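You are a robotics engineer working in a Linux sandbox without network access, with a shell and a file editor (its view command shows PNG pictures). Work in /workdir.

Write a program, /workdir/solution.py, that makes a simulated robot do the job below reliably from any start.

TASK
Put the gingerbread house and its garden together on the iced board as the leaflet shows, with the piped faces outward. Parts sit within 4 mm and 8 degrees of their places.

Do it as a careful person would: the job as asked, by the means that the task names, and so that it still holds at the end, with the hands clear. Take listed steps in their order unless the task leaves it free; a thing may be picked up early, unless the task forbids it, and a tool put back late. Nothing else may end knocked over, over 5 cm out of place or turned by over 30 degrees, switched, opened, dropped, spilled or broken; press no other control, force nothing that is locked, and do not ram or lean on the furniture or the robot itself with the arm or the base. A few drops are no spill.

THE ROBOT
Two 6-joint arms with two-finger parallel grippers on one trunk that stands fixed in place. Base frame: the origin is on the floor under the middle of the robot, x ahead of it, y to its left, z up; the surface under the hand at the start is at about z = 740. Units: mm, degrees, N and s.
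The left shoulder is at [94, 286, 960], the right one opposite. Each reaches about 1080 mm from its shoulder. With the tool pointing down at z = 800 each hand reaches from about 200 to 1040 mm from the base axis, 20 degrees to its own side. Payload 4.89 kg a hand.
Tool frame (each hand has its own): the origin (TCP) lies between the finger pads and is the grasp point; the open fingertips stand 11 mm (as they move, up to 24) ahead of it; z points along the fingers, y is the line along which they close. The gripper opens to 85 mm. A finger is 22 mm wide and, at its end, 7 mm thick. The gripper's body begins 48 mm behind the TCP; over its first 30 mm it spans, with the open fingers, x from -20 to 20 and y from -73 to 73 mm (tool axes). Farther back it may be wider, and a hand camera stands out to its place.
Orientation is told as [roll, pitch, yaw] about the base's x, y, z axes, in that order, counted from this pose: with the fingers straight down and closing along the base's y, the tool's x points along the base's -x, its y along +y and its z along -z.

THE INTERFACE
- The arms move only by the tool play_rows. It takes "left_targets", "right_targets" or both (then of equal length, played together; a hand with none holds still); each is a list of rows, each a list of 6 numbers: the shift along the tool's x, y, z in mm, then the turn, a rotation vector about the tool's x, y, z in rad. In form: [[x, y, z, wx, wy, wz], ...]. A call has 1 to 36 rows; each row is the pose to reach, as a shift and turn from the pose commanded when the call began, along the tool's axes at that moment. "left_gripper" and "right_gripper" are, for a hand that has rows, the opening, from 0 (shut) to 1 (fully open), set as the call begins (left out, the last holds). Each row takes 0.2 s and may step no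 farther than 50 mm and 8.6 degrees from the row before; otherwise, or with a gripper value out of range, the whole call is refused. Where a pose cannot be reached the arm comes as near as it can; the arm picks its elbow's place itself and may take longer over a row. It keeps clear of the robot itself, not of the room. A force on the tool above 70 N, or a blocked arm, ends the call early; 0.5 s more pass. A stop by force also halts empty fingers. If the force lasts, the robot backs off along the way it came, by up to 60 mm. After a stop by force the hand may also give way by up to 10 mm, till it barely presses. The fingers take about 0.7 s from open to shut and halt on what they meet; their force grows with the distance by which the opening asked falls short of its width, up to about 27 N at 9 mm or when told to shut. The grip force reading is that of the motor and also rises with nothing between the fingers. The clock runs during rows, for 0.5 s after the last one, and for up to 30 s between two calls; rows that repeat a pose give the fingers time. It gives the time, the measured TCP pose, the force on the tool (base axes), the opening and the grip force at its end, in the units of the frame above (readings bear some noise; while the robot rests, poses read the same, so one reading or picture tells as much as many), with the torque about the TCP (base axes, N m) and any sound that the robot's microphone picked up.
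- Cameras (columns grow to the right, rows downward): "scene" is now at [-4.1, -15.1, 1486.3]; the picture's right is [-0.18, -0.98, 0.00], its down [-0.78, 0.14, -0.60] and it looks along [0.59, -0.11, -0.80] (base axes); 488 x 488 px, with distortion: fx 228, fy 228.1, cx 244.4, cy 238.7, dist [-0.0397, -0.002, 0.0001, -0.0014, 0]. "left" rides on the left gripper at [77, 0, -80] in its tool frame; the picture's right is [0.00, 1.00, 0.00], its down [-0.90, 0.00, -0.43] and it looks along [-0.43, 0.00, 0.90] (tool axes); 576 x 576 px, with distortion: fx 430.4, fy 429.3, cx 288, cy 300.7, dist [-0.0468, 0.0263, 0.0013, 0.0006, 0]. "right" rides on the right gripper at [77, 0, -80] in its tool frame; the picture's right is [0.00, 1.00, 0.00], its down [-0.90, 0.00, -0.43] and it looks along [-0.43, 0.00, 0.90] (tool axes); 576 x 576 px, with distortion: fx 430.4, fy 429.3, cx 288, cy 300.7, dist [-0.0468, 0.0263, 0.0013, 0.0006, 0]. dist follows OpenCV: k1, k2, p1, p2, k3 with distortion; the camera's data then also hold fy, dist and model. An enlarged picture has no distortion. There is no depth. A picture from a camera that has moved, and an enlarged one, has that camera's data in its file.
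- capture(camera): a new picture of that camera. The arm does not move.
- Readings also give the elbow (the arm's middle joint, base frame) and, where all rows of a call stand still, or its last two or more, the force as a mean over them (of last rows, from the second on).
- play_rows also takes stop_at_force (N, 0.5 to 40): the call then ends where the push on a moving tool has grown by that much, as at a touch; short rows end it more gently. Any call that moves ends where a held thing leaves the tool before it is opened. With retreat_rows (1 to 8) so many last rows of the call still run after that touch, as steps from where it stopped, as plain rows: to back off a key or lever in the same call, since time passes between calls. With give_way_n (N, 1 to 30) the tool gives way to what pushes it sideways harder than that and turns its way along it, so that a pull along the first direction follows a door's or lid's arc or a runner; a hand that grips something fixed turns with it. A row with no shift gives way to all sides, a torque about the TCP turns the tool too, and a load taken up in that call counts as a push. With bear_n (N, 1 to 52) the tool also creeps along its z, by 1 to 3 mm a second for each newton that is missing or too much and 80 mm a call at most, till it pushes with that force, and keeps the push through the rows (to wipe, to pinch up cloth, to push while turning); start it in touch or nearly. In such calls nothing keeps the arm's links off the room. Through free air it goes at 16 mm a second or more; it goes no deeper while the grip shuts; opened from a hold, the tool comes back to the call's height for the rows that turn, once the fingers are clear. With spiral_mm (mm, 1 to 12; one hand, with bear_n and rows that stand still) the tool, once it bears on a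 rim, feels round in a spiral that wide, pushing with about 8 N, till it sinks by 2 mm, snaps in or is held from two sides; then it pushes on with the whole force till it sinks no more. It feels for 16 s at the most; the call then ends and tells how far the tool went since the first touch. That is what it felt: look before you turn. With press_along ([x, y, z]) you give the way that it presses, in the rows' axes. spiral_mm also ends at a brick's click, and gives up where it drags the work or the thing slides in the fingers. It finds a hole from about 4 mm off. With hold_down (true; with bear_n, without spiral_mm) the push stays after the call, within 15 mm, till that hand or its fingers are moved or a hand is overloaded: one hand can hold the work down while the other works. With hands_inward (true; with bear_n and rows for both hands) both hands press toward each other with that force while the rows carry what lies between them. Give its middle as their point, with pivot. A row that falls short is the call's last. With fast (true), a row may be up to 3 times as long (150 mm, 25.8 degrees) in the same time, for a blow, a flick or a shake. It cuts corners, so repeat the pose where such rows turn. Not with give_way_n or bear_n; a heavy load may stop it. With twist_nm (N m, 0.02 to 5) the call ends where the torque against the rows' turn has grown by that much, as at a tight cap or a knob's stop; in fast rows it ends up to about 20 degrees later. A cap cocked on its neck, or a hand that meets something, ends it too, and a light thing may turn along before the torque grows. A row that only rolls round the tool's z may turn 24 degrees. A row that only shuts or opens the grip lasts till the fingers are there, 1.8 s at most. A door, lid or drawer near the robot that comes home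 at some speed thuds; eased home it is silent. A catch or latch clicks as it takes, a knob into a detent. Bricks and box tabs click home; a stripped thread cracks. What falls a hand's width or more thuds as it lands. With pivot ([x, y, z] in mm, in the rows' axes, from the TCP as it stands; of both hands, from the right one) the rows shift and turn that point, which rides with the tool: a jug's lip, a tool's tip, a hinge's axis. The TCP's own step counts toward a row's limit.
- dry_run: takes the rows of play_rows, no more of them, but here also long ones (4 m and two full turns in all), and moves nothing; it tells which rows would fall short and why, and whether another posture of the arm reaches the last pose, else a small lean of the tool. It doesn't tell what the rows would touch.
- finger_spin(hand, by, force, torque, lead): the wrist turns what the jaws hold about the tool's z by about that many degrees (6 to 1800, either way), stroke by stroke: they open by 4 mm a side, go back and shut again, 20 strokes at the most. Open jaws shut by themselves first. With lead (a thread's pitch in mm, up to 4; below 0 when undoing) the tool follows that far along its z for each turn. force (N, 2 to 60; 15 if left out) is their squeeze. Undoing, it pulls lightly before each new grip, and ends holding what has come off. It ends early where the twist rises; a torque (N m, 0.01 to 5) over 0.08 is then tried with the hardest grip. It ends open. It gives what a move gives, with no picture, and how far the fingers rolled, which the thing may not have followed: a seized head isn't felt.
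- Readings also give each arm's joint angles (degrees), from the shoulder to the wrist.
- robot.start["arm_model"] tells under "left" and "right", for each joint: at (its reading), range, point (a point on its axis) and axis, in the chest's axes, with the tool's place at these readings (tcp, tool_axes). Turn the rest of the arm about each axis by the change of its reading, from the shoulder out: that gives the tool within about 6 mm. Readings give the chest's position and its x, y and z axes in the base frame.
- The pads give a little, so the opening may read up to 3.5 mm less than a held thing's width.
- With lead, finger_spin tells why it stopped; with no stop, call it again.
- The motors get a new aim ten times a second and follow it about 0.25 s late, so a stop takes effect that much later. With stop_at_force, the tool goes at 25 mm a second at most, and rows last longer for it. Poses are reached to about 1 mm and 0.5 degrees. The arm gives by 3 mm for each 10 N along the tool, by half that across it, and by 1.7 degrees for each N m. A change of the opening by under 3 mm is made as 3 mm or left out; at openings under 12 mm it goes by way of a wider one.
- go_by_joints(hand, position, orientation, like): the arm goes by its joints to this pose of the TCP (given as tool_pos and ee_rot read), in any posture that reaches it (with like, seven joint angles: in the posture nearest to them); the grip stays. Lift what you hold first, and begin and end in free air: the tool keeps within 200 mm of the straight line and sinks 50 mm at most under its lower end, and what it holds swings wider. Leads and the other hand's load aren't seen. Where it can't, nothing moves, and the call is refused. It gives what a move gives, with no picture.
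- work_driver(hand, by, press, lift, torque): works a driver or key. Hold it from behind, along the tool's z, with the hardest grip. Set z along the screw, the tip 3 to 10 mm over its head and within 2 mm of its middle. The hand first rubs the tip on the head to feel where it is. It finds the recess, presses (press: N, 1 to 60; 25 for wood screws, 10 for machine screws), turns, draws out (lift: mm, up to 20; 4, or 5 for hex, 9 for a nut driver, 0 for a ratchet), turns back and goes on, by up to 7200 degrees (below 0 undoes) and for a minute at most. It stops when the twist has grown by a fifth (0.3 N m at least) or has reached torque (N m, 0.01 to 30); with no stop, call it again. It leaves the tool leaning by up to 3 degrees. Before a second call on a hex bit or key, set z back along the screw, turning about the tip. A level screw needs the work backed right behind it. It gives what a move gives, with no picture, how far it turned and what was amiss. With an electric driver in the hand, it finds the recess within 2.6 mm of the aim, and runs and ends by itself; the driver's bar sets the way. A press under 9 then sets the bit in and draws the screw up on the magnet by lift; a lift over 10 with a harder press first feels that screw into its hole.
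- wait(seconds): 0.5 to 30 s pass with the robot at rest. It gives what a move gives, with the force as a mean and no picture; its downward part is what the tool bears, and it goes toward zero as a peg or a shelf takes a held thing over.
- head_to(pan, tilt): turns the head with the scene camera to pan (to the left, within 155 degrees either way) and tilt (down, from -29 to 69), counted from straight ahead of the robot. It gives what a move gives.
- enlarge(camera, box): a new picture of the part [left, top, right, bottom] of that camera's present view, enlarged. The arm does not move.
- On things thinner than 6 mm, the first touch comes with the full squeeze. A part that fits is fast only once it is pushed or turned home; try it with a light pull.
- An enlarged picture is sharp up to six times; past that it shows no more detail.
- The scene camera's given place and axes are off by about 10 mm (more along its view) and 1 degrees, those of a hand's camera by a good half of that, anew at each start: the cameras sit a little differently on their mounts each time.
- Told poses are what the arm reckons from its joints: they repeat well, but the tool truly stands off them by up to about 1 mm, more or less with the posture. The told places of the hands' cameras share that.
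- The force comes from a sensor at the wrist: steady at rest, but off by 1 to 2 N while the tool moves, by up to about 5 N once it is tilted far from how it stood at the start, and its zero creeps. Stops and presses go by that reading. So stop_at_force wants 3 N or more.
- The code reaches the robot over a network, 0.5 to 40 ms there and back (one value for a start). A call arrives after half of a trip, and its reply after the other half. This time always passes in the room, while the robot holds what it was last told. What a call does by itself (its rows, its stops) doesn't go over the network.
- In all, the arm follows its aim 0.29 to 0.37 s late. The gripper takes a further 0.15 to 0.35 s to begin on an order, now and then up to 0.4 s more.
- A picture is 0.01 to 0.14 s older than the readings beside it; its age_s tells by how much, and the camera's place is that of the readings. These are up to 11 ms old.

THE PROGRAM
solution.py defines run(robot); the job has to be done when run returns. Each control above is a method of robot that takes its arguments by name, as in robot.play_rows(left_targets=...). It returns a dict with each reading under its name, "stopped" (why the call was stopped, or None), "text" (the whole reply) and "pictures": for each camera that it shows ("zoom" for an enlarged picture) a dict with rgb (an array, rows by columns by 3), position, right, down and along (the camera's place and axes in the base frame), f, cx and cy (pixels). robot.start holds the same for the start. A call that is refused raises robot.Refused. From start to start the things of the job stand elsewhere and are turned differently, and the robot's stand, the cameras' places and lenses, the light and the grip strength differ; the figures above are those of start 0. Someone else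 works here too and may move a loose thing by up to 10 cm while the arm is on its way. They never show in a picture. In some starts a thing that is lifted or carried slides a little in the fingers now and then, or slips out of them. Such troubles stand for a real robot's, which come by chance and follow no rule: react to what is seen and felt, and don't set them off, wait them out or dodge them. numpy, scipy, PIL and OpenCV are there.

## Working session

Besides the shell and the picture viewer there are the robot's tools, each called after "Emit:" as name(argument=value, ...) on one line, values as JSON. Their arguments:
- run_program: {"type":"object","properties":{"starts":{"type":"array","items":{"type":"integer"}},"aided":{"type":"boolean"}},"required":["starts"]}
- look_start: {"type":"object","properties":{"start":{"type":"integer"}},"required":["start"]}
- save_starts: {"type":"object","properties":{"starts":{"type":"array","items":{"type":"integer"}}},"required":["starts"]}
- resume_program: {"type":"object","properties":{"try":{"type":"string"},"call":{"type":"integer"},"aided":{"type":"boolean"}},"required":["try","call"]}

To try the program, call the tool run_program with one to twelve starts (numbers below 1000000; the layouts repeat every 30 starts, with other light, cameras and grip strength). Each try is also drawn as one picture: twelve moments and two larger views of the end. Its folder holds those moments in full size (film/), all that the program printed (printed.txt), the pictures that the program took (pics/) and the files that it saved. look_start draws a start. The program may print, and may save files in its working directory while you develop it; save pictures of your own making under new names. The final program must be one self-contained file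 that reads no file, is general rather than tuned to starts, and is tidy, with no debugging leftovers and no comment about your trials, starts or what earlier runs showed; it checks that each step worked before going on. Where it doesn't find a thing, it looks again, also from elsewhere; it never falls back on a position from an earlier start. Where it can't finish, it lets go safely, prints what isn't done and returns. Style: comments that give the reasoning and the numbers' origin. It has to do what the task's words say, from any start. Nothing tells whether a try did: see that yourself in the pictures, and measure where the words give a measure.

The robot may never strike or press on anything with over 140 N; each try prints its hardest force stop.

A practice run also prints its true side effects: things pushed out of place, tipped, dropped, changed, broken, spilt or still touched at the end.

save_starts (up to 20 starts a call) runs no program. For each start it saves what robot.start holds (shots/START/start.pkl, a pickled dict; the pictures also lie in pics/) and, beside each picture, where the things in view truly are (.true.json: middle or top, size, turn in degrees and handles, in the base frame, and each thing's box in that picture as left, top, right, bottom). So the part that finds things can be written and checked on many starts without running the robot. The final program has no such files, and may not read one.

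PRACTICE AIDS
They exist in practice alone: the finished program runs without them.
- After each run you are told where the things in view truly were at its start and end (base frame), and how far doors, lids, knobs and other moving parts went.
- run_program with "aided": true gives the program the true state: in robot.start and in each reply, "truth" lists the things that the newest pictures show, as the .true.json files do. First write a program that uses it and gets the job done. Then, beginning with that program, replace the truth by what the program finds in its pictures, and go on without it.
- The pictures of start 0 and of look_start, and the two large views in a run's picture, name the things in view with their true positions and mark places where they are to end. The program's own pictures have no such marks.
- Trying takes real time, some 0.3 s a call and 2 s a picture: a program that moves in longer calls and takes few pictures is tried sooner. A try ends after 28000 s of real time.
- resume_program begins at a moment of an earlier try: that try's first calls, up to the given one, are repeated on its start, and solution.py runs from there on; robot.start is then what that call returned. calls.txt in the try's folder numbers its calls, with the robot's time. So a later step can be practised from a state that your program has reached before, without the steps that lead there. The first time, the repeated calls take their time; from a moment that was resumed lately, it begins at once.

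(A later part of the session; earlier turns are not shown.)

```bash
cd /workdir; cat src/e_plan.py src/g_robot.py; cat build.py exp3.py dev.py leaf.py tw.py
```

```text
# ------------------------------------------------------------------ planning
# A part goes from rest to rest in one hand. Where no single grasp suits both its rest and its place, it is
# set down on a rack in between and taken anew. Costs are plain scores: 1 is a slight drawback.

PLAY = 9      # the open jaws are this much wider than the part
BACK = 55.0   # the empty hand comes and goes this far along its fingers
REGRASP = 7.0

# The tool's pose in the part's frame, and the part's width between the pads.
Grasp = collections.namedtuple("Grasp", "tool width cost")
# A pose of the part at rest, and the shifts (base axes) by which it leaves that pose.
Seat = collections.namedtuple("Seat", "pose way cost")
Move = collections.namedtuple("Move", "hand grasp take put last")


def grasps_at(tips, width, cost):
    """The two grasps, camera on either side, whose fingertips stand at a pose with z against the approach."""
    tool = tips @ frame(DOWN) @ shift(0, 0, -tip_reach(width))
    return [Grasp(tool, width, cost), Grasp(tool @ turn(Z, 180), width, cost)]


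def biscuit_grasps(part):
    """Grasps of the two faces, all round the upper outline; large pad contact near the middle is best."""
    grasps = []
    pad = np.array([(x, 0, z) for x in np.arange(-10, 11, 2) for z in np.arange(1, 37, 2)])  # 4 mm2 each
    fine = part.kind == "fence"  # it has the least room, so it gets the most choice
    for lean, aside in itertools.product(np.arange(-60, 61, 7.5 if fine else 15), range(-60, 61, 5 if fine else 10)):
        start = shift(part.middle) @ turn(Y, lean) @ shift(aside, 0, 200)
        entry = part.cast(start[:3, 3], -start[None, :3, 2])[0][0]
        for depth in (11, 15, 20, 26, 32) if np.isfinite(entry) else ():
            tips = start @ shift(0, 0, -entry - depth)
            touching = apply(tips, pad)[part.distance(apply(tips, pad)) < 0]
            if len(touching) >= 40 and touching[:, 2].min() > 16:
                cost = (lean / 40) ** 2 + (touching[:, 0].mean() / 30) ** 2 + 150 / len(touching)
                grasps += grasps_at(tips, 7, cost)
    if part.kind == "fence":  # by its ends, the hand is slim toward the house
        for lean, z in itertools.product(range(-24, 25, 2), (17, 21)):
            grasps += grasps_at(shift(0, 0, z) @ turn(X, lean) @ turn(Z, 90), 56, (z / 17) ** 2 + (lean / 40) ** 2)
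    return grasps


def candy_grasps():
    """The pads' lowest corner reaches only a little past the middle, as the roofs' edges stand there."""
    grasps = []
    for x, lean, roll in itertools.product((0, -20, 20, -45, 45), range(-45, 46, 15), range(-30, 31, 15)):
        edge = -11 * np.sign(lean)
        tips = turn(X, roll) @ shift(x, 0, -4 - abs(lean) / 25) @ turn(Y, lean) @ shift(edge, 0, 0)
        grasps += grasps_at(tips, 10, (lean / 25) ** 2 + (roll / 20) ** 2 + (x / 40) ** 2)
    return grasps


def lollipop_grasps():
    """Grasps of the ball. To stand a lying lollipop up, the hand takes it at a slant, pointing along the stick."""
    grasps = []
    for lean in (0, 12, -12, 24, -24, 36, -36):
        grasps += grasps_at(turn(Y, lean) @ shift(0, 0, -14), 23, (lean / 25) ** 2)
    for swing, lean in itertools.product(range(0, 360, 15), (0, 12, 22, 30, 38, 46, 54)):
        if abs(np.sin(np.radians(swing))) < 0.9:  # else the stick would meet a pad
            # The pad's lower corner stays 2.3 mm above the ground. Shallow grasps, also with one finger
            # raised, are for a ball that lies against an edge.
            inset = (BALL - 2.3) / (np.cos(np.radians(lean)) + np.sin(np.radians(lean)))
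            for roll, depth in ((0, inset), (0, 4.5), (16, 4), (-16, 4))[:4 if lean < 40 else 1]:
                tips = inv(LYING) @ turn(Z, swing) @ turn(Y, -lean) @ turn(X, roll)
                cost = 0.5 + (lean / 50) ** 2 + 4 * np.sin(np.radians(swing)) ** 2 + (3 if depth < 5 else 0)
                below, above = grasps_at(tips @ shift(11 - inset, 0, -depth), 23, cost)
                grasps += [above, below._replace(cost=cost + lean / 10)]  # from below the ball hides the stick
    return grasps


@functools.lru_cache(None)
def grasps_of(part):
    grasps = {"candy": candy_grasps, "lollipop": lollipop_grasps}.get(part.kind, lambda: biscuit_grasps(part))()
    return [g for g in grasps if gripper(g.width + PLAY).distance(apply(inv(g.tool), skin(part))).min() > 0.5]


def straight_up(pose, height, cost=0.0):
    return Seat(pose, np.array([Z * height]), cost)


def seats_at(part, pose, height=35):
    """The seats that are one and the same rest, as the part's shape doesn't tell them apart."""
    if part.kind == "lollipop" and pose[2, 2] > 0.9:
        return [straight_up(turn_in_place(pose, angle), height) for angle in range(0, 360, 15)]
    if part.kind == "lollipop":
        side = unit(np.cross(pose[:3, 2], Z))
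        pose = frame(np.c_[np.cross(side, pose[:3, 2]), side, pose[:3, 2]], pose[:3, 3])
    if part.kind == "candy":
        side = unit(np.cross(Z, pose[:3, 0]))
        pose = frame(np.c_[pose[:3, 0], side, np.cross(pose[:3, 0], side)], pose[:3, 3])
        return [straight_up(pose @ turn(Z, end) @ turn(X, roll), height) for end in (0, 180) for roll in (0, -15, 15)]
    return [straight_up(pose, height)]


def turn_in_place(pose, angle):
    return shift(pose[:3, 3]) @ turn(Z, angle) @ frame(pose[:3, :3])


def final_seats(part, place):
    """How a part may be let go so that it ends at its place."""
    if part.kind == "gable":  # it comes down past the whole height of the walls
        return seats_at(part, place, 85)
    if part.kind == "candy":  # the fingers can't follow it all the way into the ridge
        return seats_at(part, shift(0, 0, 5) @ place)
    if part.kind == "roof":  # with its top raised, a finger under it clears the other roof
        return [straight_up(place @ turn(X, angle), 35, angle / 8) for angle in range(0, 25, 4)]
    if part.kind == "fence":
        # It may come in level under the roofs' overhang, lean away from them, and drop the last few mm.
        front = -place[:3, 1] * 35
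        ways = ([Z * 35], [Z * 17, front + Z * 17, front + Z * 50])
        return [Seat(shift(0, 0, short) @ place @ turn(X, lean), np.array(way) - Z * short,
                     (short + lean + len(way)) / 3) for short, lean, way in itertools.product((0, 4), (0, 4), ways)]
    return seats_at(part, place)


def spare_rests(part, racks, others, spots):
    """Free places where the part can wait for a new grasp: on the racks, or at bare `spots` of the table."""
    garden = racks[1].pose
    if part.kind == "lollipop":
        poses = [garden @ shift(x, -60, RACK_FLOOR + STICK) for x in (-40, 40)]
        poses += [shift(spot + Z * BALL) @ turn(Z, angle) @ LYING
                  for spot in (*apply(garden, [(0, -60, RACK_FLOOR)]), *spots) for angle in range(0, 360, 20)]
    elif part.kind == "candy":
        poses = [garden @ shift(x, y, 24) for x in (-40, 40) for y in (0, 60, 120)]
    else:
        slots = [rack.pose @ shift(x, y, RACK_FLOOR) for rack in racks for y in rack.slots
                 for x in ((0,) if part.half[0] > 30 else (-45, 0, 45))]
        poses = [slot @ turn(Z, angle) for slot in slots for angle in (0, 180)]
    loose = [body for body in others if body not in racks]
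    return [seats_at(part, pose) for pose in poses
            if clearance(apply(shift(0, 0, 9) @ pose, skin(part)), 0, loose, 8) >= 8
            and (pose[2, 2] > 0.9 or clearance(apply(shift(0, 0, 4) @ pose, skin(part)), 0, racks, 3) >= 3)]


def strain(hand, tools):
    """The cost of reaching tool poses: endless out of reach, and growing toward the joints' limits."""
    joints = joints_for(hand, tools)
    room = np.minimum(joints - JOINT_LOW, JOINT_HIGH - joints)
    return np.where(in_range(joints), np.sum((1 - room / (20, 20, 20, 20, 20, 4)).clip(0) ** 2, -1) * 2, np.inf)


def crowding(hand, grasp, seat, others):
    """The cost of how near arm and hand come to other things at a seat, empty and loaded; endless if too near."""
    tool = seat.pose @ grasp.tool
    empty = [tool @ shift(0, 0, -back) for back in (0, 12, 30, BACK)]
    corners = np.r_[[np.zeros(3)], seat.way]
    loaded = [shift(a + (b - a) * k) @ tool for a, b in zip(corners, corners[1:]) for k in (0.3, 0.65, 1)]
    room = 8.0
    for poses, play, every in (([tool], PLAY, 5), ([tool], PLAY, 1), (empty[1:], PLAY, 1), (loaded, 0, 1)):
        points = skin(gripper(grasp.width + play))[::every]
        # The fingertips' places are known best; all behind them gets a margin.
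        room = clearance(swept(points, poses), np.where(points[:, 2] > 16, 0, 1.0), others, room)
        if room < 0.5:
            return np.inf
        if every > 1:
            arm = arm_clearance(hand, joints_for(hand, np.array([tool, empty[-1], loaded[-1]])), others, 35)
            if arm < 4:
                return np.inf
    return 10 / (room + 0.5) - 10 / 8.5 + 100 / arm - 100 / 35


def plan_moves(part, goal, spares, others, shunned=(), at_first=None):
    """The cheapest moves that bring a part to one of the goal's seats, and their cost.

    This is Dijkstra's search over rests and grasps. Crowding is slow to work out, so that is only done when a
    candidate comes to the front of the queue. `shunned` lists the (hand, grasp) that have failed. With
    `at_first`, the first move is made among these bodies instead, and only to a spare rest.
    """
    grasps = grasps_of(part)
    tools = np.array([grasp.tool for grasp in grasps])
    rests = [seats_at(part, part.pose), goal, *spares]
    seats = [seat for rest in rests for seat in rest]
    rest_of = np.repeat(np.arange(len(rests)), [len(rest) for rest in rests])
    cost = np.zeros((2, len(grasps), len(seats)))
    for (h, hand), (s, seat) in itertools.product(enumerate(HANDS), enumerate(seats)):
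        at = seat.pose @ tools
        ends = np.array([at, at @ shift(0, 0, -BACK), *(shift(v) @ at for v in seat.way)])
        # With the fingers nearer to level than 25 degrees, the wrist would come too close to the table.
        cost[h, :, s] = np.where(at[:, 2, 2] < -0.42, strain(hand, ends).max(0) + seat.cost, np.inf)
    own = np.array([[g.cost + 3 * sum(hand == h and g is other for h, other in shunned) for g in grasps]
                    for hand in HANDS])
    put_cost = np.where(rest_of == 0, np.inf, cost + np.where(rest_of == 1, 0, REGRASP))
    ahead = put_cost.min(2)
    queue, order, done = [], itertools.count(), set()

    def push(total, guess, *entry):
        if np.isfinite(total + guess):
            heapq.heappush(queue, (total + guess, next(order), total, guess, *entry))

    def take_from(rest, total, path):
        for h, g, s in np.argwhere(np.isfinite(cost + ahead[..., None]) & (rest_of == rest)):
            push(total + own[h, g] + cost[h, g, s], ahead[h, g], False, (*path, (h, g, s)))

    @functools.lru_cache(None)
    def crowded(h, g, s, early):
        return np.inf if early and rest_of[s] == 1 else crowding(HANDS[h], grasps[g], seats[s], early or others)

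    take_from(0, 0.0, ())
    while queue:
        _, _, total, guess, checked, path = heapq.heappop(queue)
        h, g, s = path[-1]
        holding = len(path) % 2
        early = tuple(at_first) if at_first and len(path) <= 2 else None
        state = (h, g, bool(early)) if holding else rest_of[s]
        if state in done:
            continue
        if not checked:
            push(total + crowded(h, g, s, early), guess, True, path)
            continue
        done.add(state)
        if holding:
            for s in np.flatnonzero(np.isfinite(put_cost[h, g])):
                push(total + put_cost[h, g, s], 0.0, False, (*path, (h, g, s)))
        elif state == 1:
            return total, [Move(HANDS[h], grasps[g], seats[s], seats[to], rest_of[to] == 1)
                           for (h, g, s), (_, _, to) in zip(path[::2], path[1::2])]
        else:
            take_from(state, total, path)
    return np.inf, []


def open_spots(kit, count=5):
    """Places on the table amid the kit, well apart, with room for a lollipop and the fingers round it."""
    hull = ConvexHull(np.concatenate([apply(body.pose, body.corners)[:, :2] for body in kit])).equations
    grid = np.array([(x, y, TABLE) for x in range(300, 1000, 15) for y in range(-700, 700, 15)])
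    grid = grid[(grid[:, :2] @ hull[:, :2].T + hull[:, 2]).max(1) < -30]
    room = np.min([body.distance(apply(inv(body.pose), grid + Z * 5)) - 25 * (body.name == "leaflet") for body in kit], 0)
    spots = []
    while len(spots) < count and room.max() > 32:
        spots.append(grid[room.argmax()])
        room[np.linalg.norm(grid - spots[-1], axis=1) < 110] = 0
    return spots


def raised(hand, joints, level):
    """The arm swung up about its shoulder, keeping the tool's attitude, until the TCP is at a level."""
    steps = joints - np.outer(np.arange(0, 60, 0.5), (0, 1, 0, 1, 0, 0))
    steps = steps[:max(1, np.argmin(np.r_[np.all((steps > JOINT_LOW - 1)[:, [1, 3]], 1), False]))]
    return steps[np.argmax(np.r_[skeleton(hand, steps[:-1])[0][:, 2, 3] >= level, True])]


def between(hand, start, end):
    """Joint angles from one posture to another, so close that the tool steps 35 mm or 7 degrees at most."""
    tools = skeleton(hand, np.linspace(start, end, 21))[0]
    most = max(max(distance / 35, angle / 7) for distance, angle in map(gap, tools, tools[1:]))
    return np.linspace(start, end, int(20 * most) + 2)[1:]


def plan_route(hand, start, goal, points, bodies):
    """The lowest clear way up, across and down, as three arrays of tool poses; None if there is none.

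    `points` are those of the gripper and its load, in the tool frame.
    """
    def room(joints):
        finer = np.r_[joints, (joints[1:] + joints[:-1]) / 2]
        hand_room = min(clearance(apply(tool, points), 0, bodies, 30) for tool in skeleton(hand, finer)[0])
        return np.array([hand_room, arm_clearance(hand, finer, bodies, 30)])

    ends = joints_for(hand, np.array([start, goal]))
    if not np.isfinite(ends).all():
        return None
    # Going up and down may be as tight as the ends themselves are; going across wants 25 mm.
    wanted = [np.minimum(room(ends[:1]) - 2, 6), 25, np.minimum(room(ends[1:]) - 2, 6)]
    for level in range(int(TABLE) + 200, int(TABLE) + 600, 40):
        first, second = (raised(hand, end, level) for end in ends)
        legs = [between(hand, ends[0], first), between(hand, first, second), between(hand, second, ends[1])]
        if all(np.all(room(legs[i]) >= wanted[i]) for i in (1, 0, 2)):
            return [skeleton(hand, leg)[0] for leg in legs]
    return None


# ------------------------------------------------------------------ controls


class Mishap(Exception):
    """A step didn't go as planned."""


class Arms:
    """The robot's controls, in poses of the base frame."""

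    def __init__(self, robot):
        self.robot = robot
        self.read(robot.start)
        self.cameras = {hand: inv(self.tools[hand]) @ Shot(hand, robot.start["pictures"][hand]).told for hand in HANDS}

    def read(self, reply):
        self.reading = reply
        self.tools = {hand: frame(Rotation.from_euler("xyz", reply[hand + "_ee_rot"], degrees=True).as_matrix() @ DOWN,
                                  reply[hand + "_tool_pos"]) for hand in HANDS}
        return reply["stopped"]

    def width(self, hand):
        return self.reading[hand + "_gripper_width"]

    def play(self, hand, poses, **options):
        """Pass through poses and rest at the last. Returns why the robot stopped short, if it did."""
        poses = [*poses, poses[-1]]
        for first in range(0, len(poses), 24):  # 24 rows of 7 degrees stay under half a turn
            rows = [to_step(inv(self.tools[hand]) @ pose).tolist() for pose in poses[first:first + 24]]
            if self.read(self.robot.play_rows(**{hand + "_targets": rows}, **options)):
                return self.reading["stopped"]
        return None

    def line(self, hand, goal, step=12.0, **options):
        start = self.tools[hand]
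        distance, angle = gap(start, goal)
        count, whole = int(max(distance / step, angle / 4)) + 1, to_step(inv(start) @ goal)
        return self.play(hand, [start @ from_step(whole * (i + 1) / count) for i in range(count)], **options)

    def settle(self, hand, goal):
        """Go to a pose and take out what the joints' play leaves over."""
        for _ in range(3):
            stopped = self.line(hand, goal)
            distance, angle = gap(self.tools[hand], goal)
            if stopped or distance + 1.5 * angle < 0.55:  # a degree counts as it does 85 mm from the TCP
                return stopped
        return None

    def jaws(self, hand, opening):
        self.read(self.robot.play_rows(**{hand + "_targets": [[0.0] * 6] * 3, hand + "_gripper": opening / 85}))

    def shoot(self, camera, box=None):
        reply = self.robot.enlarge(camera=camera, box=box) if box else self.robot.capture(camera=camera)
        shot = Shot(camera, reply["pictures"]["zoom" if box else camera])
        if camera in HANDS:  # the camera's place is told more finely than the tool's
            self.tools[camera] = shot.told @ inv(self.cameras[camera])
            shot.fingers = [fingers(camera, min(round(self.width(camera)), 85))]
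        shot.tools = dict(self.tools)
        return shot
import sys,glob
fs=sorted(glob.glob('/workdir/src/*.py'))
args=sys.argv[1:]
if args and args[0].startswith('-'):
    fs=[f for f in fs if f.split('/')[-1][0]<=args[0][1]];args=args[1:]
open('/workdir/solution.py','w').write(''.join(open(f).read() for f in fs+args))

import pickle
def camera_pose(at,azimuth,tilt):
    """tool pose with camera at `at`, looking `tilt` from straight down toward azimuth"""
    return shift(at)@turn(Z,azimuth)@turn(Y,25.6-tilt)@frame(DOWN)@shift(-CAMERA[:3,3])
def run(robot):
    A=Arms(robot);out=[]
    def snap(c,box=None):
        s=A.shoot(c,box);out.append(dict(camera=c,told=s.told,f=s.f,centre=s.centre,rgb=s.rgb.clip(0,255).round().astype('u1'),tools=s.tools,w=A.width(c) if c in HANDS else 0))
    def go(h,T):
        st=A.play(h,skeleton(h,between(h,joints_for(h,A.tools[h]),joints_for(h,T)))[0])
        if st:print(h,st)
    for h in HANDS: A.line(h,shift(0,0,1200-A.tools[h][2,3])@A.tools[h],35)
    park={h:frame(DOWN,(430,s*480,1250)) for h,s in zip(HANDS,(1,-1))}
    go('right',park['right'])
    for h,s in zip(HANDS,(1,-1)):
        for at,az,tl in(((560,s*90,1350),0,22),((600,s*330,1350),0,32)):
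            go(h,camera_pose(at,az,tl));snap(h)
        go(h,park[h])
    snap('scene');snap('scene',[100,100,388,388])
    pickle.dump(out,open('survey.pkl','wb'))
import glob,pickle,os,sys,json,time
for _f in sorted(glob.glob('/workdir/src/*.py')): exec(compile(open(_f).read(),_f,'exec'))
from mont import mont
np.set_printoptions(suppress=True,precision=2,linewidth=170)
def draw(sight,shot,bodies=None,scale=2,reach=2,gam=.8):
    im=cv2.resize((255*(shot.rgb.clip(0,255)/255)**gam).astype('u1'),None,fx=scale,fy=scale,interpolation=cv2.INTER_CUBIC)
    for b in bodies or sight.bodies:
        if b.pose is None or not len(b.edges): continue
        p,n,t,f=sight.match(shot,b,reach);px=shot.pixels(apply(sight.seen_from(shot,b),p))
        for a,ok in zip(px,f):
            c=tuple(int(v) for v in ((a+.5)*scale-.5)*16);cv2.circle(im,c,16,(0,255,255) if ok else (255,0,255),-1,cv2.LINE_AA,4)
    return im
def oldshots(path):
    return [Shot(v['hand'],v,{v['hand']:frame(v['R'],v['p'])}) for v in pickle.load(open(path,'rb'))]
from dev import *
def truth(s):
    T={}
    for c in('scene','left','right'):
        for t in json.load(open(f'/workdir/shots/{s}/pics/000_{c}.true.json'))['things']: T[t['name'],tuple(t['centre'])]=t
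    return list(T.values())
def startshots(s):
    d=pickle.load(open(f'/workdir/shots/{s}/start.pkl','rb'))
    tools={h:frame(Rotation.from_euler('xyz',d[h+'_ee_rot'],degrees=True).as_matrix()@np.diag([-1.,1,-1]),d[h+'_tool_pos']) for h in('left','right')}
    return {c:Shot(c,p,tools) for c,p in d['pictures'].items()}
def wire(S,shot,bodies,box,k):
    im=cv2.resize(shot.rgb.clip(0,255).astype('u1')[box[1]:box[3],box[0]:box[2]],None,fx=k,fy=k,interpolation=cv2.INTER_CUBIC)
    for b in bodies:
        for a in shot.pixels(apply(S.seen_from(shot,b),b.edges[:,0])):
            cv2.circle(im,tuple(int(v) for v in((a-box[:2]+.5)*k-.5)),1,(255,0,255),-1)
    return im
if __name__=='__main__':
    ims=[];S=Sight()
    for s in(0,2,18,10):
        t=[t for t in truth(s) if t['name']=='leaflet'];t=t[0] if t else dict(centre=[980,-53,873],yaw=-141)
        b=Body('l',[Solid([(x,y+d,z) for x in(-210,210) for y,z in((-96,0),(20,265)) for d in(0,3)],'p',8),block((-210,210),(-96,96),(0,2),'p',spacing=8)]+[Solid([(x+d,y,z) for d in(-1,1) for y,z in((-90,2),(90,2),(0,212))],'p',8) for x in(-140,140)],pose=shift(*t['centre'][:2],740)@turn(Z,t['yaw']))
        sh=startshots(s)['scene'];c=sh.pixels(apply(S.seen_from(sh,b),b.middle)).astype(int)
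        ims.append(wire(S,sh,[b],np.r_[c-95,c+95],2.5))
    mont(ims,4,'pics/a.png')
    for s in range(30):
        T=truth(s);print(s,sorted(set((t['yaw']) for t in T if 'wall' in t['name'] or 'gable' in t['name'])),sorted(set(t['yaw'] for t in T if any(k in t['name'] for k in('roof','tree','fence','candy')))),end='; ')
from leaf import *
def world(s):
    """true world for layout s"""
    T=truth(s);P=lambda t:shift(*t['centre'][:2],740)@turn(Z,t['yaw'])
    board,A,B,leaf=KIT
    board.pose=P([t for t in T if t['name'][:4]=='iced'][0])
    l=[t for t in T if t['name']=='leaflet'];leaf.pose=P(l[0] if l else dict(centre=[980,-53],yaw=-141))
    A.pose=P([t for t in T if t['name']=='door gable'][0])@shift(0,-30,0)
    a,b=[[t for t in T if t['name'].startswith(k)][0] for k in('tall','short')]
    B.pose=P(dict(centre=(np.array(a['centre'])+b['centre'])/2,yaw=a['yaw']))
    for p in PARTS:
        p.hand=None
        if p.rack: p.pose=p.rack.pose@p.racked
        else:
            t=[t for t in T if t['name']==p.name];p.pose=None
            if t: t=t[0];p.truth=t;p.pose=shift(t['centre'])@turn(Z,t['yaw']+YO)@turn(Y,t['tilt'])@shift(0,0,30-11.5)
    return KIT,PARTS
YO=-90
KIT=[make_board(),make_house_rack(),make_garden_rack(),make_leaflet()];PARTS=make_parts(*KIT[1:3])
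if __name__=='__main__':
    for h in HANDS:
        q=np.array([[10,30,60,100,70,40.]]);t,_=skeleton(h,q);print(joints_for(h,t))
    print(joints_for('right',frame(Rotation.from_euler('xyz',[-0.1,-35,-45],degrees=True).as_matrix()@DOWN,[760.3,108.7,1000.3])))
    ims=[];S=Sight()
    for s in(0,1,2,4,7,12,16,27,29,15,9,23):
        K,P=world(s);sh=startshots(s)['left'];S.bodies=[]
        L=[p for p in P[-2:] if p.pose is not None]
        c=sh.pixels(apply(S.seen_from(sh,K[2]),[0,0,0])).astype(int).clip(170,406)
        ims.append(wire(S,sh,L,np.r_[c-170,c+170],1.4));print(s,[(p.truth['yaw'],p.truth['tilt'],apply(inv(K[2].pose),p.truth['centre']).round().tolist()) for p in L])
    mont(ims,4,'pics/a.png')
```

```bash
cd /workdir; cat mont.py planall.py; ls runs/014_start10; ls runs; python3 -c "
import json
for t in json.load(open('shots/2/pics/000_scene.true.json'))['things']: print(t)
"
```

```text
import numpy as np, cv2
def mont(ims,cols,path,size=None,labels=None):
    size=size or ims[0].shape[1]
    rows=(len(ims)+cols-1)//cols; W=np.zeros((rows*size,cols*size,3),np.uint8)
    for i,im in enumerate(ims):
        if im.ndim==2: im=np.dstack([im]*3)
        k=size/max(im.shape[:2]); im=cv2.resize(np.ascontiguousarray(im),None,fx=k,fy=k,interpolation=cv2.INTER_AREA if k<1 else cv2.INTER_CUBIC)[:size,:size].copy()
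        cv2.putText(im,str(labels[i] if labels else i),(4,16),0,.5,(0,255,255),1)
        W[i//cols*size:i//cols*size+im.shape[0],i%cols*size:i%cols*size+im.shape[1]]=im
    cv2.imwrite(path,W[...,::-1])
from tw import *
def desc(p,m):
    t=m.put.pose@m.grasp.tool;t0=m.take.pose@m.grasp.tool
    return '%s%d/%d'%(m.hand[0].upper(),np.degrees(np.arccos(-t0[2,2].clip(-1,1))),np.degrees(np.arccos(-t[2,2].clip(-1,1))))+('e' if m.grasp.width==56 else '')+('^%d'%(m.put.cost*8) if p.kind=='roof' and m.put.cost else '')+('T' if p.kind=='lollipop' and m.put.pose[2,3]<755 else '')
first=int(sys.argv[1])
for s in map(int,sys.argv[2:]):
    K,P=world(s);out=[];t0=time.time();spots=open_spots(K)
    was=[Body(p.name,p.solids,pose=p.pose) for p in P if p.pose is not None]
    for i,p in enumerate(P):
        if p.pose is None: out.append('-');continue
        if i>=first:
            others=[b for b in K+P if b is not p and b.pose is not None];args=p,final_seats(p,K[0].pose@p.place),spare_rests(p,K[1:3],others,spots),others
            c,mv=plan_moves(*args);o='+'.join(desc(p,m) for m in mv)+'(%.0f)'%c
            if p.kind=='lollipop' and c>22:
                c,mv=plan_moves(*args,at_first=K+[b for b in was if b.name!=p.name]);o+='|early '+'+'.join(desc(p,m) for m in mv)+'(%.0f)'%c
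            out.append(o)
        p.pose=K[0].pose@p.place
    print(s,len(spots),'  '.join(out),'%.0fs'%(time.time()-t0),flush=True)
calls.txt
film
film.png
pics
printed.txt
solution.py
survey.pkl
002_start1
004_start10
005_start10
006_start10
007_start0
008_start0
009_start0
010_start0
011_start23
012_start23
013_start53
014_start10
014_start2
{'name': 'iced cake board', 'centre': [858.0, -97.0, 755.0], 'size': [260.0, 210.0, 30.0], 'yaw': -2.0, 'tilt': 0, 'foot_top_z': [740.0, 770.0], 'box': [236, 227, 294, 273]}
{'name': 'gingerbread wall', 'centre': [859.0, -391.0, 785.0], 'size': [120.0, 7.0, 70.0], 'yaw': 61.0, 'tilt': 0, 'foot_top_z': [750.0, 820.0], 'box': [322, 228, 354, 248]}
{'name': 'door gable', 'centre': [754.0, -332.0, 812.0], 'size': [158.0, 7.0, 125.0], 'yaw': 61.0, 'tilt': 0, 'foot_top_z': [750.0, 875.0], 'box': [310, 239, 352, 266]}
{'name': 'gingerbread roof', 'centre': [742.0, 169.0, 797.0], 'size': [130.0, 7.0, 94.0], 'yaw': 79.0, 'tilt': 0, 'foot_top_z': [750.0, 844.0], 'box': [173, 249, 211, 271]}
{'name': 'gingerbread wall', 'centre': [806.0, -361.0, 785.0], 'size': [120.0, 7.0, 70.0], 'yaw': 61.0, 'tilt': 0, 'foot_top_z': [750.0, 820.0], 'box': [318, 236, 351, 257]}
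{'name': 'window gable', 'centre': [702.0, -302.0, 812.0], 'size': [158.0, 7.0, 125.0], 'yaw': 61.0, 'tilt': 0, 'foot_top_z': [750.0, 875.0], 'box': [304, 249, 349, 278]}
{'name': 'gingerbread roof', 'centre': [683.0, 180.0, 797.0], 'size': [130.0, 7.0, 94.0], 'yaw': 79.0, 'tilt': 0, 'foot_top_z': [750.0, 844.0], 'box': [167, 261, 207, 284]}
{'name': 'tall tree biscuit', 'centre': [788.0, 89.0, 794.0], 'size': [46.0, 7.0, 88.0], 'yaw': 79.0, 'tilt': 0, 'foot_top_z': [750.0, 838.0], 'box': [210, 244, 222, 262]}
{'name': 'short tree biscuit', 'centre': [815.0, 226.0, 780.0], 'size': [46.0, 7.0, 60.0], 'yaw': 79.0, 'tilt': 0, 'foot_top_z': [750.0, 810.0]}
{'name': 'gingerbread fence', 'centre': [801.0, 157.0, 768.0], 'size': [56.0, 7.0, 36.0], 'yaw': 79.0, 'tilt': 0, 'foot_top_z': [750.0, 786.0]}
{'name': 'red lollipop', 'centre': [985.0, 156.0, 748.0], 'size': [23.0, 23.0, 60.0], 'yaw': 68.0, 'tilt': 80, 'foot_top_z': [730.0, 766.0], 'box': [200, 224, 208, 236]}
{'name': 'yellow lollipop', 'centre': [831.0, 70.0, 758.0], 'size': [23.0, 23.0, 60.0], 'yaw': -70.0, 'tilt': 80, 'foot_top_z': [740.0, 776.0], 'box': [219, 248, 226, 258]}
{'name': 'candy stick', 'centre': [914.0, 136.0, 765.0], 'size': [120.0, 10.0, 10.0], 'yaw': 79.0, 'tilt': 0, 'foot_top_z': [760.0, 770.0], 'box': [192, 235, 221, 240]}
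{'name': 'leaflet', 'centre': [514.0, -134.0, 873.0], 'size': [420.0, 193.0, 265.0], 'yaw': 91.0, 'tilt': 0, 'foot_top_z': [740.0, 1005.0], 'box': [208, 276, 382, 355]}
{'name': 'biscuit rack', 'centre': [780.0, -346.0, 751.0], 'size': [150.0, 230.0, 22.0], 'yaw': 61.0, 'tilt': 0, 'foot_top_z': [740.0, 762.0], 'box': [301, 237, 355, 279]}
{'name': 'biscuit rack', 'centre': [801.0, 157.0, 752.0], 'size': [200.0, 280.0, 25.0], 'yaw': 79.0, 'tilt': 0, 'foot_top_z': [740.0, 765.0], 'box': [161, 234, 232, 292]}
```

```bash
cd /workdir; python3 build.py exp3.py; tail -5 solution.py
```

```text
        for at,az,tl in(((560,s*90,1350),0,22),((600,s*330,1350),0,32)):
            go(h,camera_pose(at,az,tl));snap(h)
        go(h,park[h])
    snap('scene');snap('scene',[100,100,388,388])
    pickle.dump(out,open('survey.pkl','wb'))
```

Emit:
run_program(starts=[22,26,6,19,28,24,27,9])

```text
start 22: the program ran to its end; ended at 24 s after 15 calls; force stops 0; side effects: none; picture: runs/015_start22/film.png
truly, at the start (base frame, mm): iced cake board middle [811.0, -244.0, 755.0], turned -90.0 degrees; gingerbread wall middle [905.0, -502.0, 785.0], turned 90.0 degrees; door gable middle [785.0, -503.0, 812.0], turned 90.0 degrees; gingerbread roof middle [764.0, 81.0, 797.0], turned 101.0 degrees; gingerbread wall middle [845.0, -502.0, 785.0], turned 90.0 degrees; window gable middle [725.0, -503.0, 812.0], turned 90.0 degrees; gingerbread roof middle [705.0, 70.0, 797.0], turned 101.0 degrees; tall tree biscuit middle [836.0, 23.0, 794.0], turned 101.0 degrees; short tree biscuit middle [810.0, 161.0, 780.0], turned 101.0 degrees; gingerbread fence middle [823.0, 92.0, 768.0], turned 101.0 degrees; yellow lollipop middle [665.0, 60.0, 748.0], turned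 24.0 degrees; candy stick middle [936.0, 113.0, 765.0], turned 101.0 degrees; leaflet middle [519.0, -202.0, 873.0], turned 89.0 degrees; biscuit rack middle [815.0, -502.0, 751.0], turned 90.0 degrees; biscuit rack middle [823.0, 92.0, 752.0], turned 101.0 degrees
truly, at the end (base frame, mm): iced cake board middle [811.0, -244.0, 755.0], turned -90.0 degrees; gingerbread wall middle [905.0, -502.0, 785.0], turned 90.0 degrees; door gable middle [785.0, -503.0, 812.0], turned 90.0 degrees; gingerbread roof middle [764.0, 81.0, 797.0], turned 101.0 degrees; gingerbread wall middle [845.0, -502.0, 785.0], turned 90.0 degrees; window gable middle [725.0, -503.0, 812.0], turned 90.0 degrees; gingerbread roof middle [705.0, 70.0, 797.0], turned 101.0 degrees; tall tree biscuit middle [836.0, 23.0, 794.0], turned 101.0 degrees; short tree biscuit middle [810.0, 161.0, 780.0], turned 101.0 degrees; gingerbread fence middle [823.0, 92.0, 768.0], turned 101.0 degrees; red lollipop middle [1022.0, 124.0, 742.0], turned -81.0 degrees; yellow lollipop middle [665.0, 60.0, 748.0], turned 24.0 degrees; candy stick middle [936.0, 113.0, 765.0], turned 101.0 degrees

start 26: the program ran to its end; ended at 24 s after 15 calls; force stops 0; side effects: none; picture: runs/015_start26/film.png
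truly, at the start (base frame, mm): iced cake board middle [751.0, -173.0, 755.0], turned 77.0 degrees; gingerbread wall middle [847.0, -524.0, 785.0], turned 53.0 degrees; door gable middle [752.0, -451.0, 812.0], turned 53.0 degrees; gingerbread roof middle [729.0, 116.0, 797.0], turned 95.0 degrees; gingerbread wall middle [800.0, -488.0, 785.0], turned 53.0 degrees; window gable middle [704.0, -415.0, 812.0], turned 53.0 degrees; gingerbread roof middle [669.0, 111.0, 797.0], turned 95.0 degrees; tall tree biscuit middle [795.0, 52.0, 794.0], turned 95.0 degrees; short tree biscuit middle [782.0, 191.0, 780.0], turned 95.0 degrees; gingerbread fence middle [789.0, 122.0, 768.0], turned 95.0 degrees; yellow lollipop middle [677.0, 20.0, 757.0], turned 85.0 degrees; candy stick middle [903.0, 132.0, 765.0], turned 95.0 degrees; leaflet middle [479.0, -275.0, 873.0], turned 93.0 degrees; biscuit rack middle [789.0, 122.0, 752.0], turned 95.0 degrees; biscuit rack middle [776.0, -470.0, 751.0], turned 53.0 degrees
truly, at the end (base frame, mm): iced cake board middle [751.0, -173.0, 755.0], turned 77.0 degrees; gingerbread wall middle [847.0, -524.0, 785.0], turned 53.0 degrees; door gable middle [752.0, -451.0, 812.0], turned 53.0 degrees; gingerbread roof middle [729.0, 116.0, 797.0], turned 95.0 degrees; gingerbread wall middle [800.0, -488.0, 785.0], turned 53.0 degrees; window gable middle [704.0, -415.0, 812.0], turned 53.0 degrees; gingerbread roof middle [669.0, 111.0, 797.0], turned 95.0 degrees; tall tree biscuit middle [795.0, 52.0, 794.0], turned 95.0 degrees; short tree biscuit middle [782.0, 191.0, 780.0], turned 95.0 degrees; gingerbread fence middle [789.0, 122.0, 768.0], turned 95.0 degrees; red lollipop middle [931.0, 38.0, 754.0], turned 36.0 degrees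; yellow lollipop middle [677.0, 20.0, 757.0], turned 85.0 degrees; candy stick middle [903.0, 132.0, 765.0], turned 95.0 degrees

start 6: the program ran to its end; ended at 25 s after 15 calls; force stops 0; side effects: none; picture: runs/015_start6/film.png
truly, at the start (base frame, mm): iced cake board middle [773.0, -176.0, 755.0], turned 85.0 degrees; gingerbread wall middle [911.0, -410.0, 785.0], turned 94.0 degrees; door gable middle [791.0, -418.0, 812.0], turned 94.0 degrees; gingerbread roof middle [756.0, 146.0, 797.0], turned 91.0 degrees; gingerbread wall middle [851.0, -414.0, 785.0], turned 94.0 degrees; window gable middle [732.0, -422.0, 812.0], turned 94.0 degrees; gingerbread roof middle [696.0, 146.0, 797.0], turned 91.0 degrees; tall tree biscuit middle [817.0, 77.0, 794.0], turned 91.0 degrees; short tree biscuit middle [816.0, 217.0, 780.0], turned 91.0 degrees; gingerbread fence middle [816.0, 147.0, 768.0], turned 91.0 degrees; red lollipop middle [1012.0, -18.0, 747.0], turned -148.0 degrees; yellow lollipop middle [986.0, 172.0, 748.0], turned 150.0 degrees; candy stick middle [931.0, 148.0, 765.0], turned 91.0 degrees; leaflet middle [498.0, -65.0, 873.0], turned 79.0 degrees; biscuit rack middle [816.0, 147.0, 752.0], turned 91.0 degrees
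truly, at the end (base frame, mm): iced cake board middle [773.0, -176.0, 755.0], turned 85.0 degrees; gingerbread wall middle [911.0, -410.0, 785.0], turned 94.0 degrees; door gable middle [791.0, -418.0, 812.0], turned 94.0 degrees; gingerbread roof middle [756.0, 146.0, 797.0], turned 91.0 degrees; gingerbread wall middle [851.0, -414.0, 785.0], turned 94.0 degrees; window gable middle [732.0, -422.0, 812.0], turned 94.0 degrees; gingerbread roof middle [696.0, 146.0, 797.0], turned 91.0 degrees; tall tree biscuit middle [817.0, 77.0, 794.0], turned 91.0 degrees; short tree biscuit middle [816.0, 217.0, 780.0], turned 91.0 degrees; gingerbread fence middle [816.0, 147.0, 768.0], turned 91.0 degrees; red lollipop middle [1012.0, -18.0, 747.0], turned -148.0 degrees; yellow lollipop middle [986.0, 172.0, 748.0], turned 150.0 degrees; candy stick middle [931.0, 148.0, 765.0], turned 91.0 degrees

start 19: the program ran to its end; ended at 25 s after 15 calls; force stops 0; side effects: none; picture: runs/015_start19/film.png
truly, at the start (base frame, mm): iced cake board middle [805.0, -95.0, 755.0], turned 5.0 degrees; gingerbread wall middle [916.0, -371.0, 785.0], turned 119.0 degrees; door gable middle [811.0, -429.0, 812.0], turned 119.0 degrees; gingerbread roof middle [787.0, 153.0, 797.0], turned 85.0 degrees; gingerbread wall middle [864.0, -400.0, 785.0], turned 119.0 degrees; window gable middle [758.0, -458.0, 812.0], turned 119.0 degrees; gingerbread roof middle [728.0, 158.0, 797.0], turned 85.0 degrees; tall tree biscuit middle [841.0, 78.0, 794.0], turned 85.0 degrees; short tree biscuit middle [853.0, 218.0, 780.0], turned 85.0 degrees; gingerbread fence middle [847.0, 148.0, 768.0], turned 85.0 degrees; red lollipop middle [994.0, -141.0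, 748.0], turned -151.0 degrees; yellow lollipop middle [853.0, 315.0, 748.0], turned 76.0 degrees; candy stick middle [962.0, 138.0, 765.0], turned 85.0 degrees; leaflet middle [530.0, -190.0, 873.0], turned 96.0 degrees; biscuit rack middle [847.0, 148.0, 752.0], turned 85.0 degrees
truly, at the end (base frame, mm): iced cake board middle [805.0, -95.0, 755.0], turned 5.0 degrees; gingerbread wall middle [916.0, -371.0, 785.0], turned 119.0 degrees; door gable middle [811.0, -429.0, 812.0], turned 119.0 degrees; gingerbread roof middle [787.0, 153.0, 797.0], turned 85.0 degrees; gingerbread wall middle [864.0, -400.0, 785.0], turned 119.0 degrees; window gable middle [758.0, -458.0, 812.0], turned 119.0 degrees; gingerbread roof middle [728.0, 158.0, 797.0], turned 85.0 degrees; tall tree biscuit middle [841.0, 78.0, 794.0], turned 85.0 degrees; short tree biscuit middle [853.0, 218.0, 780.0], turned 85.0 degrees; gingerbread fence middle [847.0, 148.0, 768.0], turned 85.0 degrees; red lollipop middle [994.0, -141.0, 748.0], turned -151.0 degrees; yellow lollipop middle [853.0, 315.0, 748.0], turned 76.0 degrees; candy stick middle [962.0, 138.0, 765.0], turned 85.0 degrees

start 28: the program ran to its end; ended at 25 s after 15 calls; force stops 0; side effects: none; picture: runs/015_start28/film.png
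truly, at the start (base frame, mm): iced cake board middle [827.0, -270.0, 755.0], turned 86.0 degrees; gingerbread wall middle [906.0, -533.0, 785.0], turned 106.0 degrees; door gable middle [791.0, -567.0, 812.0], turned 106.0 degrees; gingerbread roof middle [727.0, 54.0, 797.0], turned 88.0 degrees; gingerbread wall middle [849.0, -550.0, 785.0], turned 106.0 degrees; window gable middle [734.0, -584.0, 812.0], turned 106.0 degrees; gingerbread roof middle [667.0, 56.0, 797.0], turned 88.0 degrees; tall tree biscuit middle [784.0, -18.0, 794.0], turned 88.0 degrees; short tree biscuit middle [789.0, 122.0, 780.0], turned 88.0 degrees; gingerbread fence middle [786.0, 52.0, 768.0], turned 88.0 degrees; red lollipop middle [991.0, -227.0, 748.0], turned 40.0 degrees; yellow lollipop middle [846.0, 176.0, 748.0], turned -93.0 degrees; candy stick middle [901.0, 48.0, 765.0], turned 88.0 degrees; leaflet middle [507.0, -278.0, 873.0], turned 91.0 degrees; biscuit rack middle [786.0, 52.0, 752.0], turned 88.0 degrees
truly, at the end (base frame, mm): iced cake board middle [827.0, -270.0, 755.0], turned 86.0 degrees; gingerbread wall middle [906.0, -533.0, 785.0], turned 106.0 degrees; door gable middle [791.0, -567.0, 812.0], turned 106.0 degrees; gingerbread roof middle [727.0, 54.0, 797.0], turned 88.0 degrees; gingerbread wall middle [849.0, -550.0, 785.0], turned 106.0 degrees; window gable middle [734.0, -584.0, 812.0], turned 106.0 degrees; gingerbread roof middle [667.0, 56.0, 797.0], turned 88.0 degrees; tall tree biscuit middle [784.0, -18.0, 794.0], turned 88.0 degrees; short tree biscuit middle [789.0, 122.0, 780.0], turned 88.0 degrees; gingerbread fence middle [786.0, 52.0, 768.0], turned 88.0 degrees; red lollipop middle [991.0, -227.0, 748.0], turned 40.0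 degrees; yellow lollipop middle [846.0, 176.0, 748.0], turned -93.0 degrees; candy stick middle [901.0, 48.0, 765.0], turned 88.0 degrees

start 24: the program ran to its end; ended at 24 s after 15 calls; force stops 0; side effects: none; picture: runs/015_start24/film.png
truly, at the start (base frame, mm): iced cake board middle [794.0, -142.0, 755.0], turned 91.0 degrees; gingerbread wall middle [856.0, -389.0, 785.0], turned 92.0 degrees; door gable middle [736.0, -393.0, 812.0], turned 92.0 degrees; gingerbread roof middle [777.0, 149.0, 797.0], turned 89.0 degrees; gingerbread wall middle [796.0, -391.0, 785.0], turned 92.0 degrees; window gable middle [676.0, -395.0, 812.0], turned 92.0 degrees; gingerbread roof middle [717.0, 151.0, 797.0], turned 89.0 degrees; tall tree biscuit middle [835.0, 78.0, 794.0], turned 89.0 degrees; short tree biscuit middle [838.0, 218.0, 780.0], turned 89.0 degrees; gingerbread fence middle [837.0, 148.0, 768.0], turned 89.0 degrees; red lollipop middle [772.0, 39.0, 748.0], turned -75.0 degrees; yellow lollipop middle [655.0, -19.0, 748.0], turned -5.0 degrees; candy stick middle [952.0, 146.0, 765.0], turned 89.0 degrees; leaflet middle [521.0, -208.0, 873.0], turned 90.0 degrees; biscuit rack middle [766.0, -392.0, 751.0], turned 92.0 degrees
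truly, at the end (base frame, mm): iced cake board middle [794.0, -142.0, 755.0], turned 91.0 degrees; gingerbread wall middle [856.0, -389.0, 785.0], turned 92.0 degrees; door gable middle [736.0, -393.0, 812.0], turned 92.0 degrees; gingerbread roof middle [777.0, 149.0, 797.0], turned 89.0 degrees; gingerbread wall middle [796.0, -391.0, 785.0], turned 92.0 degrees; window gable middle [676.0, -395.0, 812.0], turned 92.0 degrees; gingerbread roof middle [717.0, 151.0, 797.0], turned 89.0 degrees; tall tree biscuit middle [835.0, 78.0, 794.0], turned 89.0 degrees; short tree biscuit middle [838.0, 218.0, 780.0], turned 89.0 degrees; gingerbread fence middle [837.0, 148.0, 768.0], turned 89.0 degrees; red lollipop middle [772.0, 39.0, 748.0], turned -75.0 degrees; yellow lollipop middle [655.0, -19.0, 748.0], turned -5.0 degrees; candy stick middle [952.0, 146.0, 765.0], turned 89.0 degrees

start 27: the program ran to its end; ended at 26 s after 15 calls; force stops 0; side effects: none; picture: runs/015_start27/film.png
truly, at the start (base frame, mm): iced cake board middle [845.0, -64.0, 755.0], turned 26.0 degrees; gingerbread wall middle [898.0, -310.0, 785.0], turned 100.0 degrees; door gable middle [780.0, -330.0, 812.0], turned 100.0 degrees; gingerbread roof middle [738.0, 212.0, 797.0], turned 92.0 degrees; gingerbread wall middle [839.0, -320.0, 785.0], turned 100.0 degrees; window gable middle [720.0, -340.0, 812.0], turned 100.0 degrees; gingerbread roof middle [678.0, 210.0, 797.0], turned 92.0 degrees; tall tree biscuit middle [800.0, 144.0, 794.0], turned 92.0 degrees; short tree biscuit middle [795.0, 284.0, 780.0], turned 92.0 degrees; gingerbread fence middle [797.0, 214.0, 768.0], turned 92.0 degrees; red lollipop middle [719.0, 117.0, 754.0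], turned -14.0 degrees; yellow lollipop middle [864.0, 355.0, 748.0], turned -180.0 degrees; candy stick middle [912.0, 217.0, 765.0], turned 92.0 degrees; leaflet middle [522.0, -29.0, 873.0], turned 94.0 degrees; biscuit rack middle [797.0, 214.0, 752.0], turned 92.0 degrees; biscuit rack middle [809.0, -325.0, 751.0], turned 100.0 degrees
truly, at the end (base frame, mm): iced cake board middle [845.0, -64.0, 755.0], turned 26.0 degrees; gingerbread wall middle [898.0, -310.0, 785.0], turned 100.0 degrees; door gable middle [780.0, -330.0, 812.0], turned 100.0 degrees; gingerbread roof middle [738.0, 212.0, 797.0], turned 92.0 degrees; gingerbread wall middle [839.0, -320.0, 785.0], turned 100.0 degrees; window gable middle [720.0, -340.0, 812.0], turned 100.0 degrees; gingerbread roof middle [678.0, 210.0, 797.0], turned 92.0 degrees; tall tree biscuit middle [800.0, 144.0, 794.0], turned 92.0 degrees; short tree biscuit middle [795.0, 284.0, 780.0], turned 92.0 degrees; gingerbread fence middle [797.0, 214.0, 768.0], turned 92.0 degrees; red lollipop middle [719.0, 117.0, 754.0], turned -14.0 degrees; yellow lollipop middle [864.0, 355.0, 748.0], turned -180.0 degrees; candy stick middle [912.0, 217.0, 765.0], turned 92.0 degrees

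start 9: the program ran to its end; ended at 25 s after 15 calls; force stops 0; side effects: none; picture: runs/015_start9/film.png
truly, at the start (base frame, mm): iced cake board middle [834.0, -166.0, 755.0], turned -162.0 degrees; gingerbread wall middle [865.0, -428.0, 785.0], turned 96.0 degrees; door gable middle [746.0, -441.0, 812.0], turned 96.0 degrees; gingerbread roof middle [774.0, 131.0, 797.0], turned 82.0 degrees; gingerbread wall middle [806.0, -435.0, 785.0], turned 96.0 degrees; window gable middle [686.0, -447.0, 812.0], turned 96.0 degrees; gingerbread roof middle [715.0, 139.0, 797.0], turned 82.0 degrees; tall tree biscuit middle [823.0, 53.0, 794.0], turned 82.0 degrees; short tree biscuit middle [843.0, 191.0, 780.0], turned 82.0 degrees; gingerbread fence middle [833.0, 122.0, 768.0], turned 82.0 degrees; red lollipop middle [781.0, 238.0, 754.0], turned -46.0 degrees; yellow lollipop middle [739.0, 91.0, 758.0], turned -11.0 degrees; candy stick middle [947.0, 105.0, 765.0], turned 82.0 degrees; leaflet middle [498.0, -186.0, 873.0], turned 79.0 degrees; biscuit rack middle [833.0, 122.0, 752.0], turned 82.0 degrees
truly, at the end (base frame, mm): iced cake board middle [834.0, -166.0, 755.0], turned -162.0 degrees; gingerbread wall middle [865.0, -428.0, 785.0], turned 96.0 degrees; door gable middle [746.0, -441.0, 812.0], turned 96.0 degrees; gingerbread roof middle [774.0, 131.0, 797.0], turned 82.0 degrees; gingerbread wall middle [806.0, -435.0, 785.0], turned 96.0 degrees; window gable middle [686.0, -447.0, 812.0], turned 96.0 degrees; gingerbread roof middle [715.0, 139.0, 797.0], turned 82.0 degrees; tall tree biscuit middle [823.0, 53.0, 794.0], turned 82.0 degrees; short tree biscuit middle [843.0, 191.0, 780.0], turned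 82.0 degrees; gingerbread fence middle [833.0, 122.0, 768.0], turned 82.0 degrees; red lollipop middle [781.0, 238.0, 754.0], turned -46.0 degrees; yellow lollipop middle [739.0, 91.0, 758.0], turned -11.0 degrees; candy stick middle [947.0, 105.0, 765.0], turned 82.0 degrees
```

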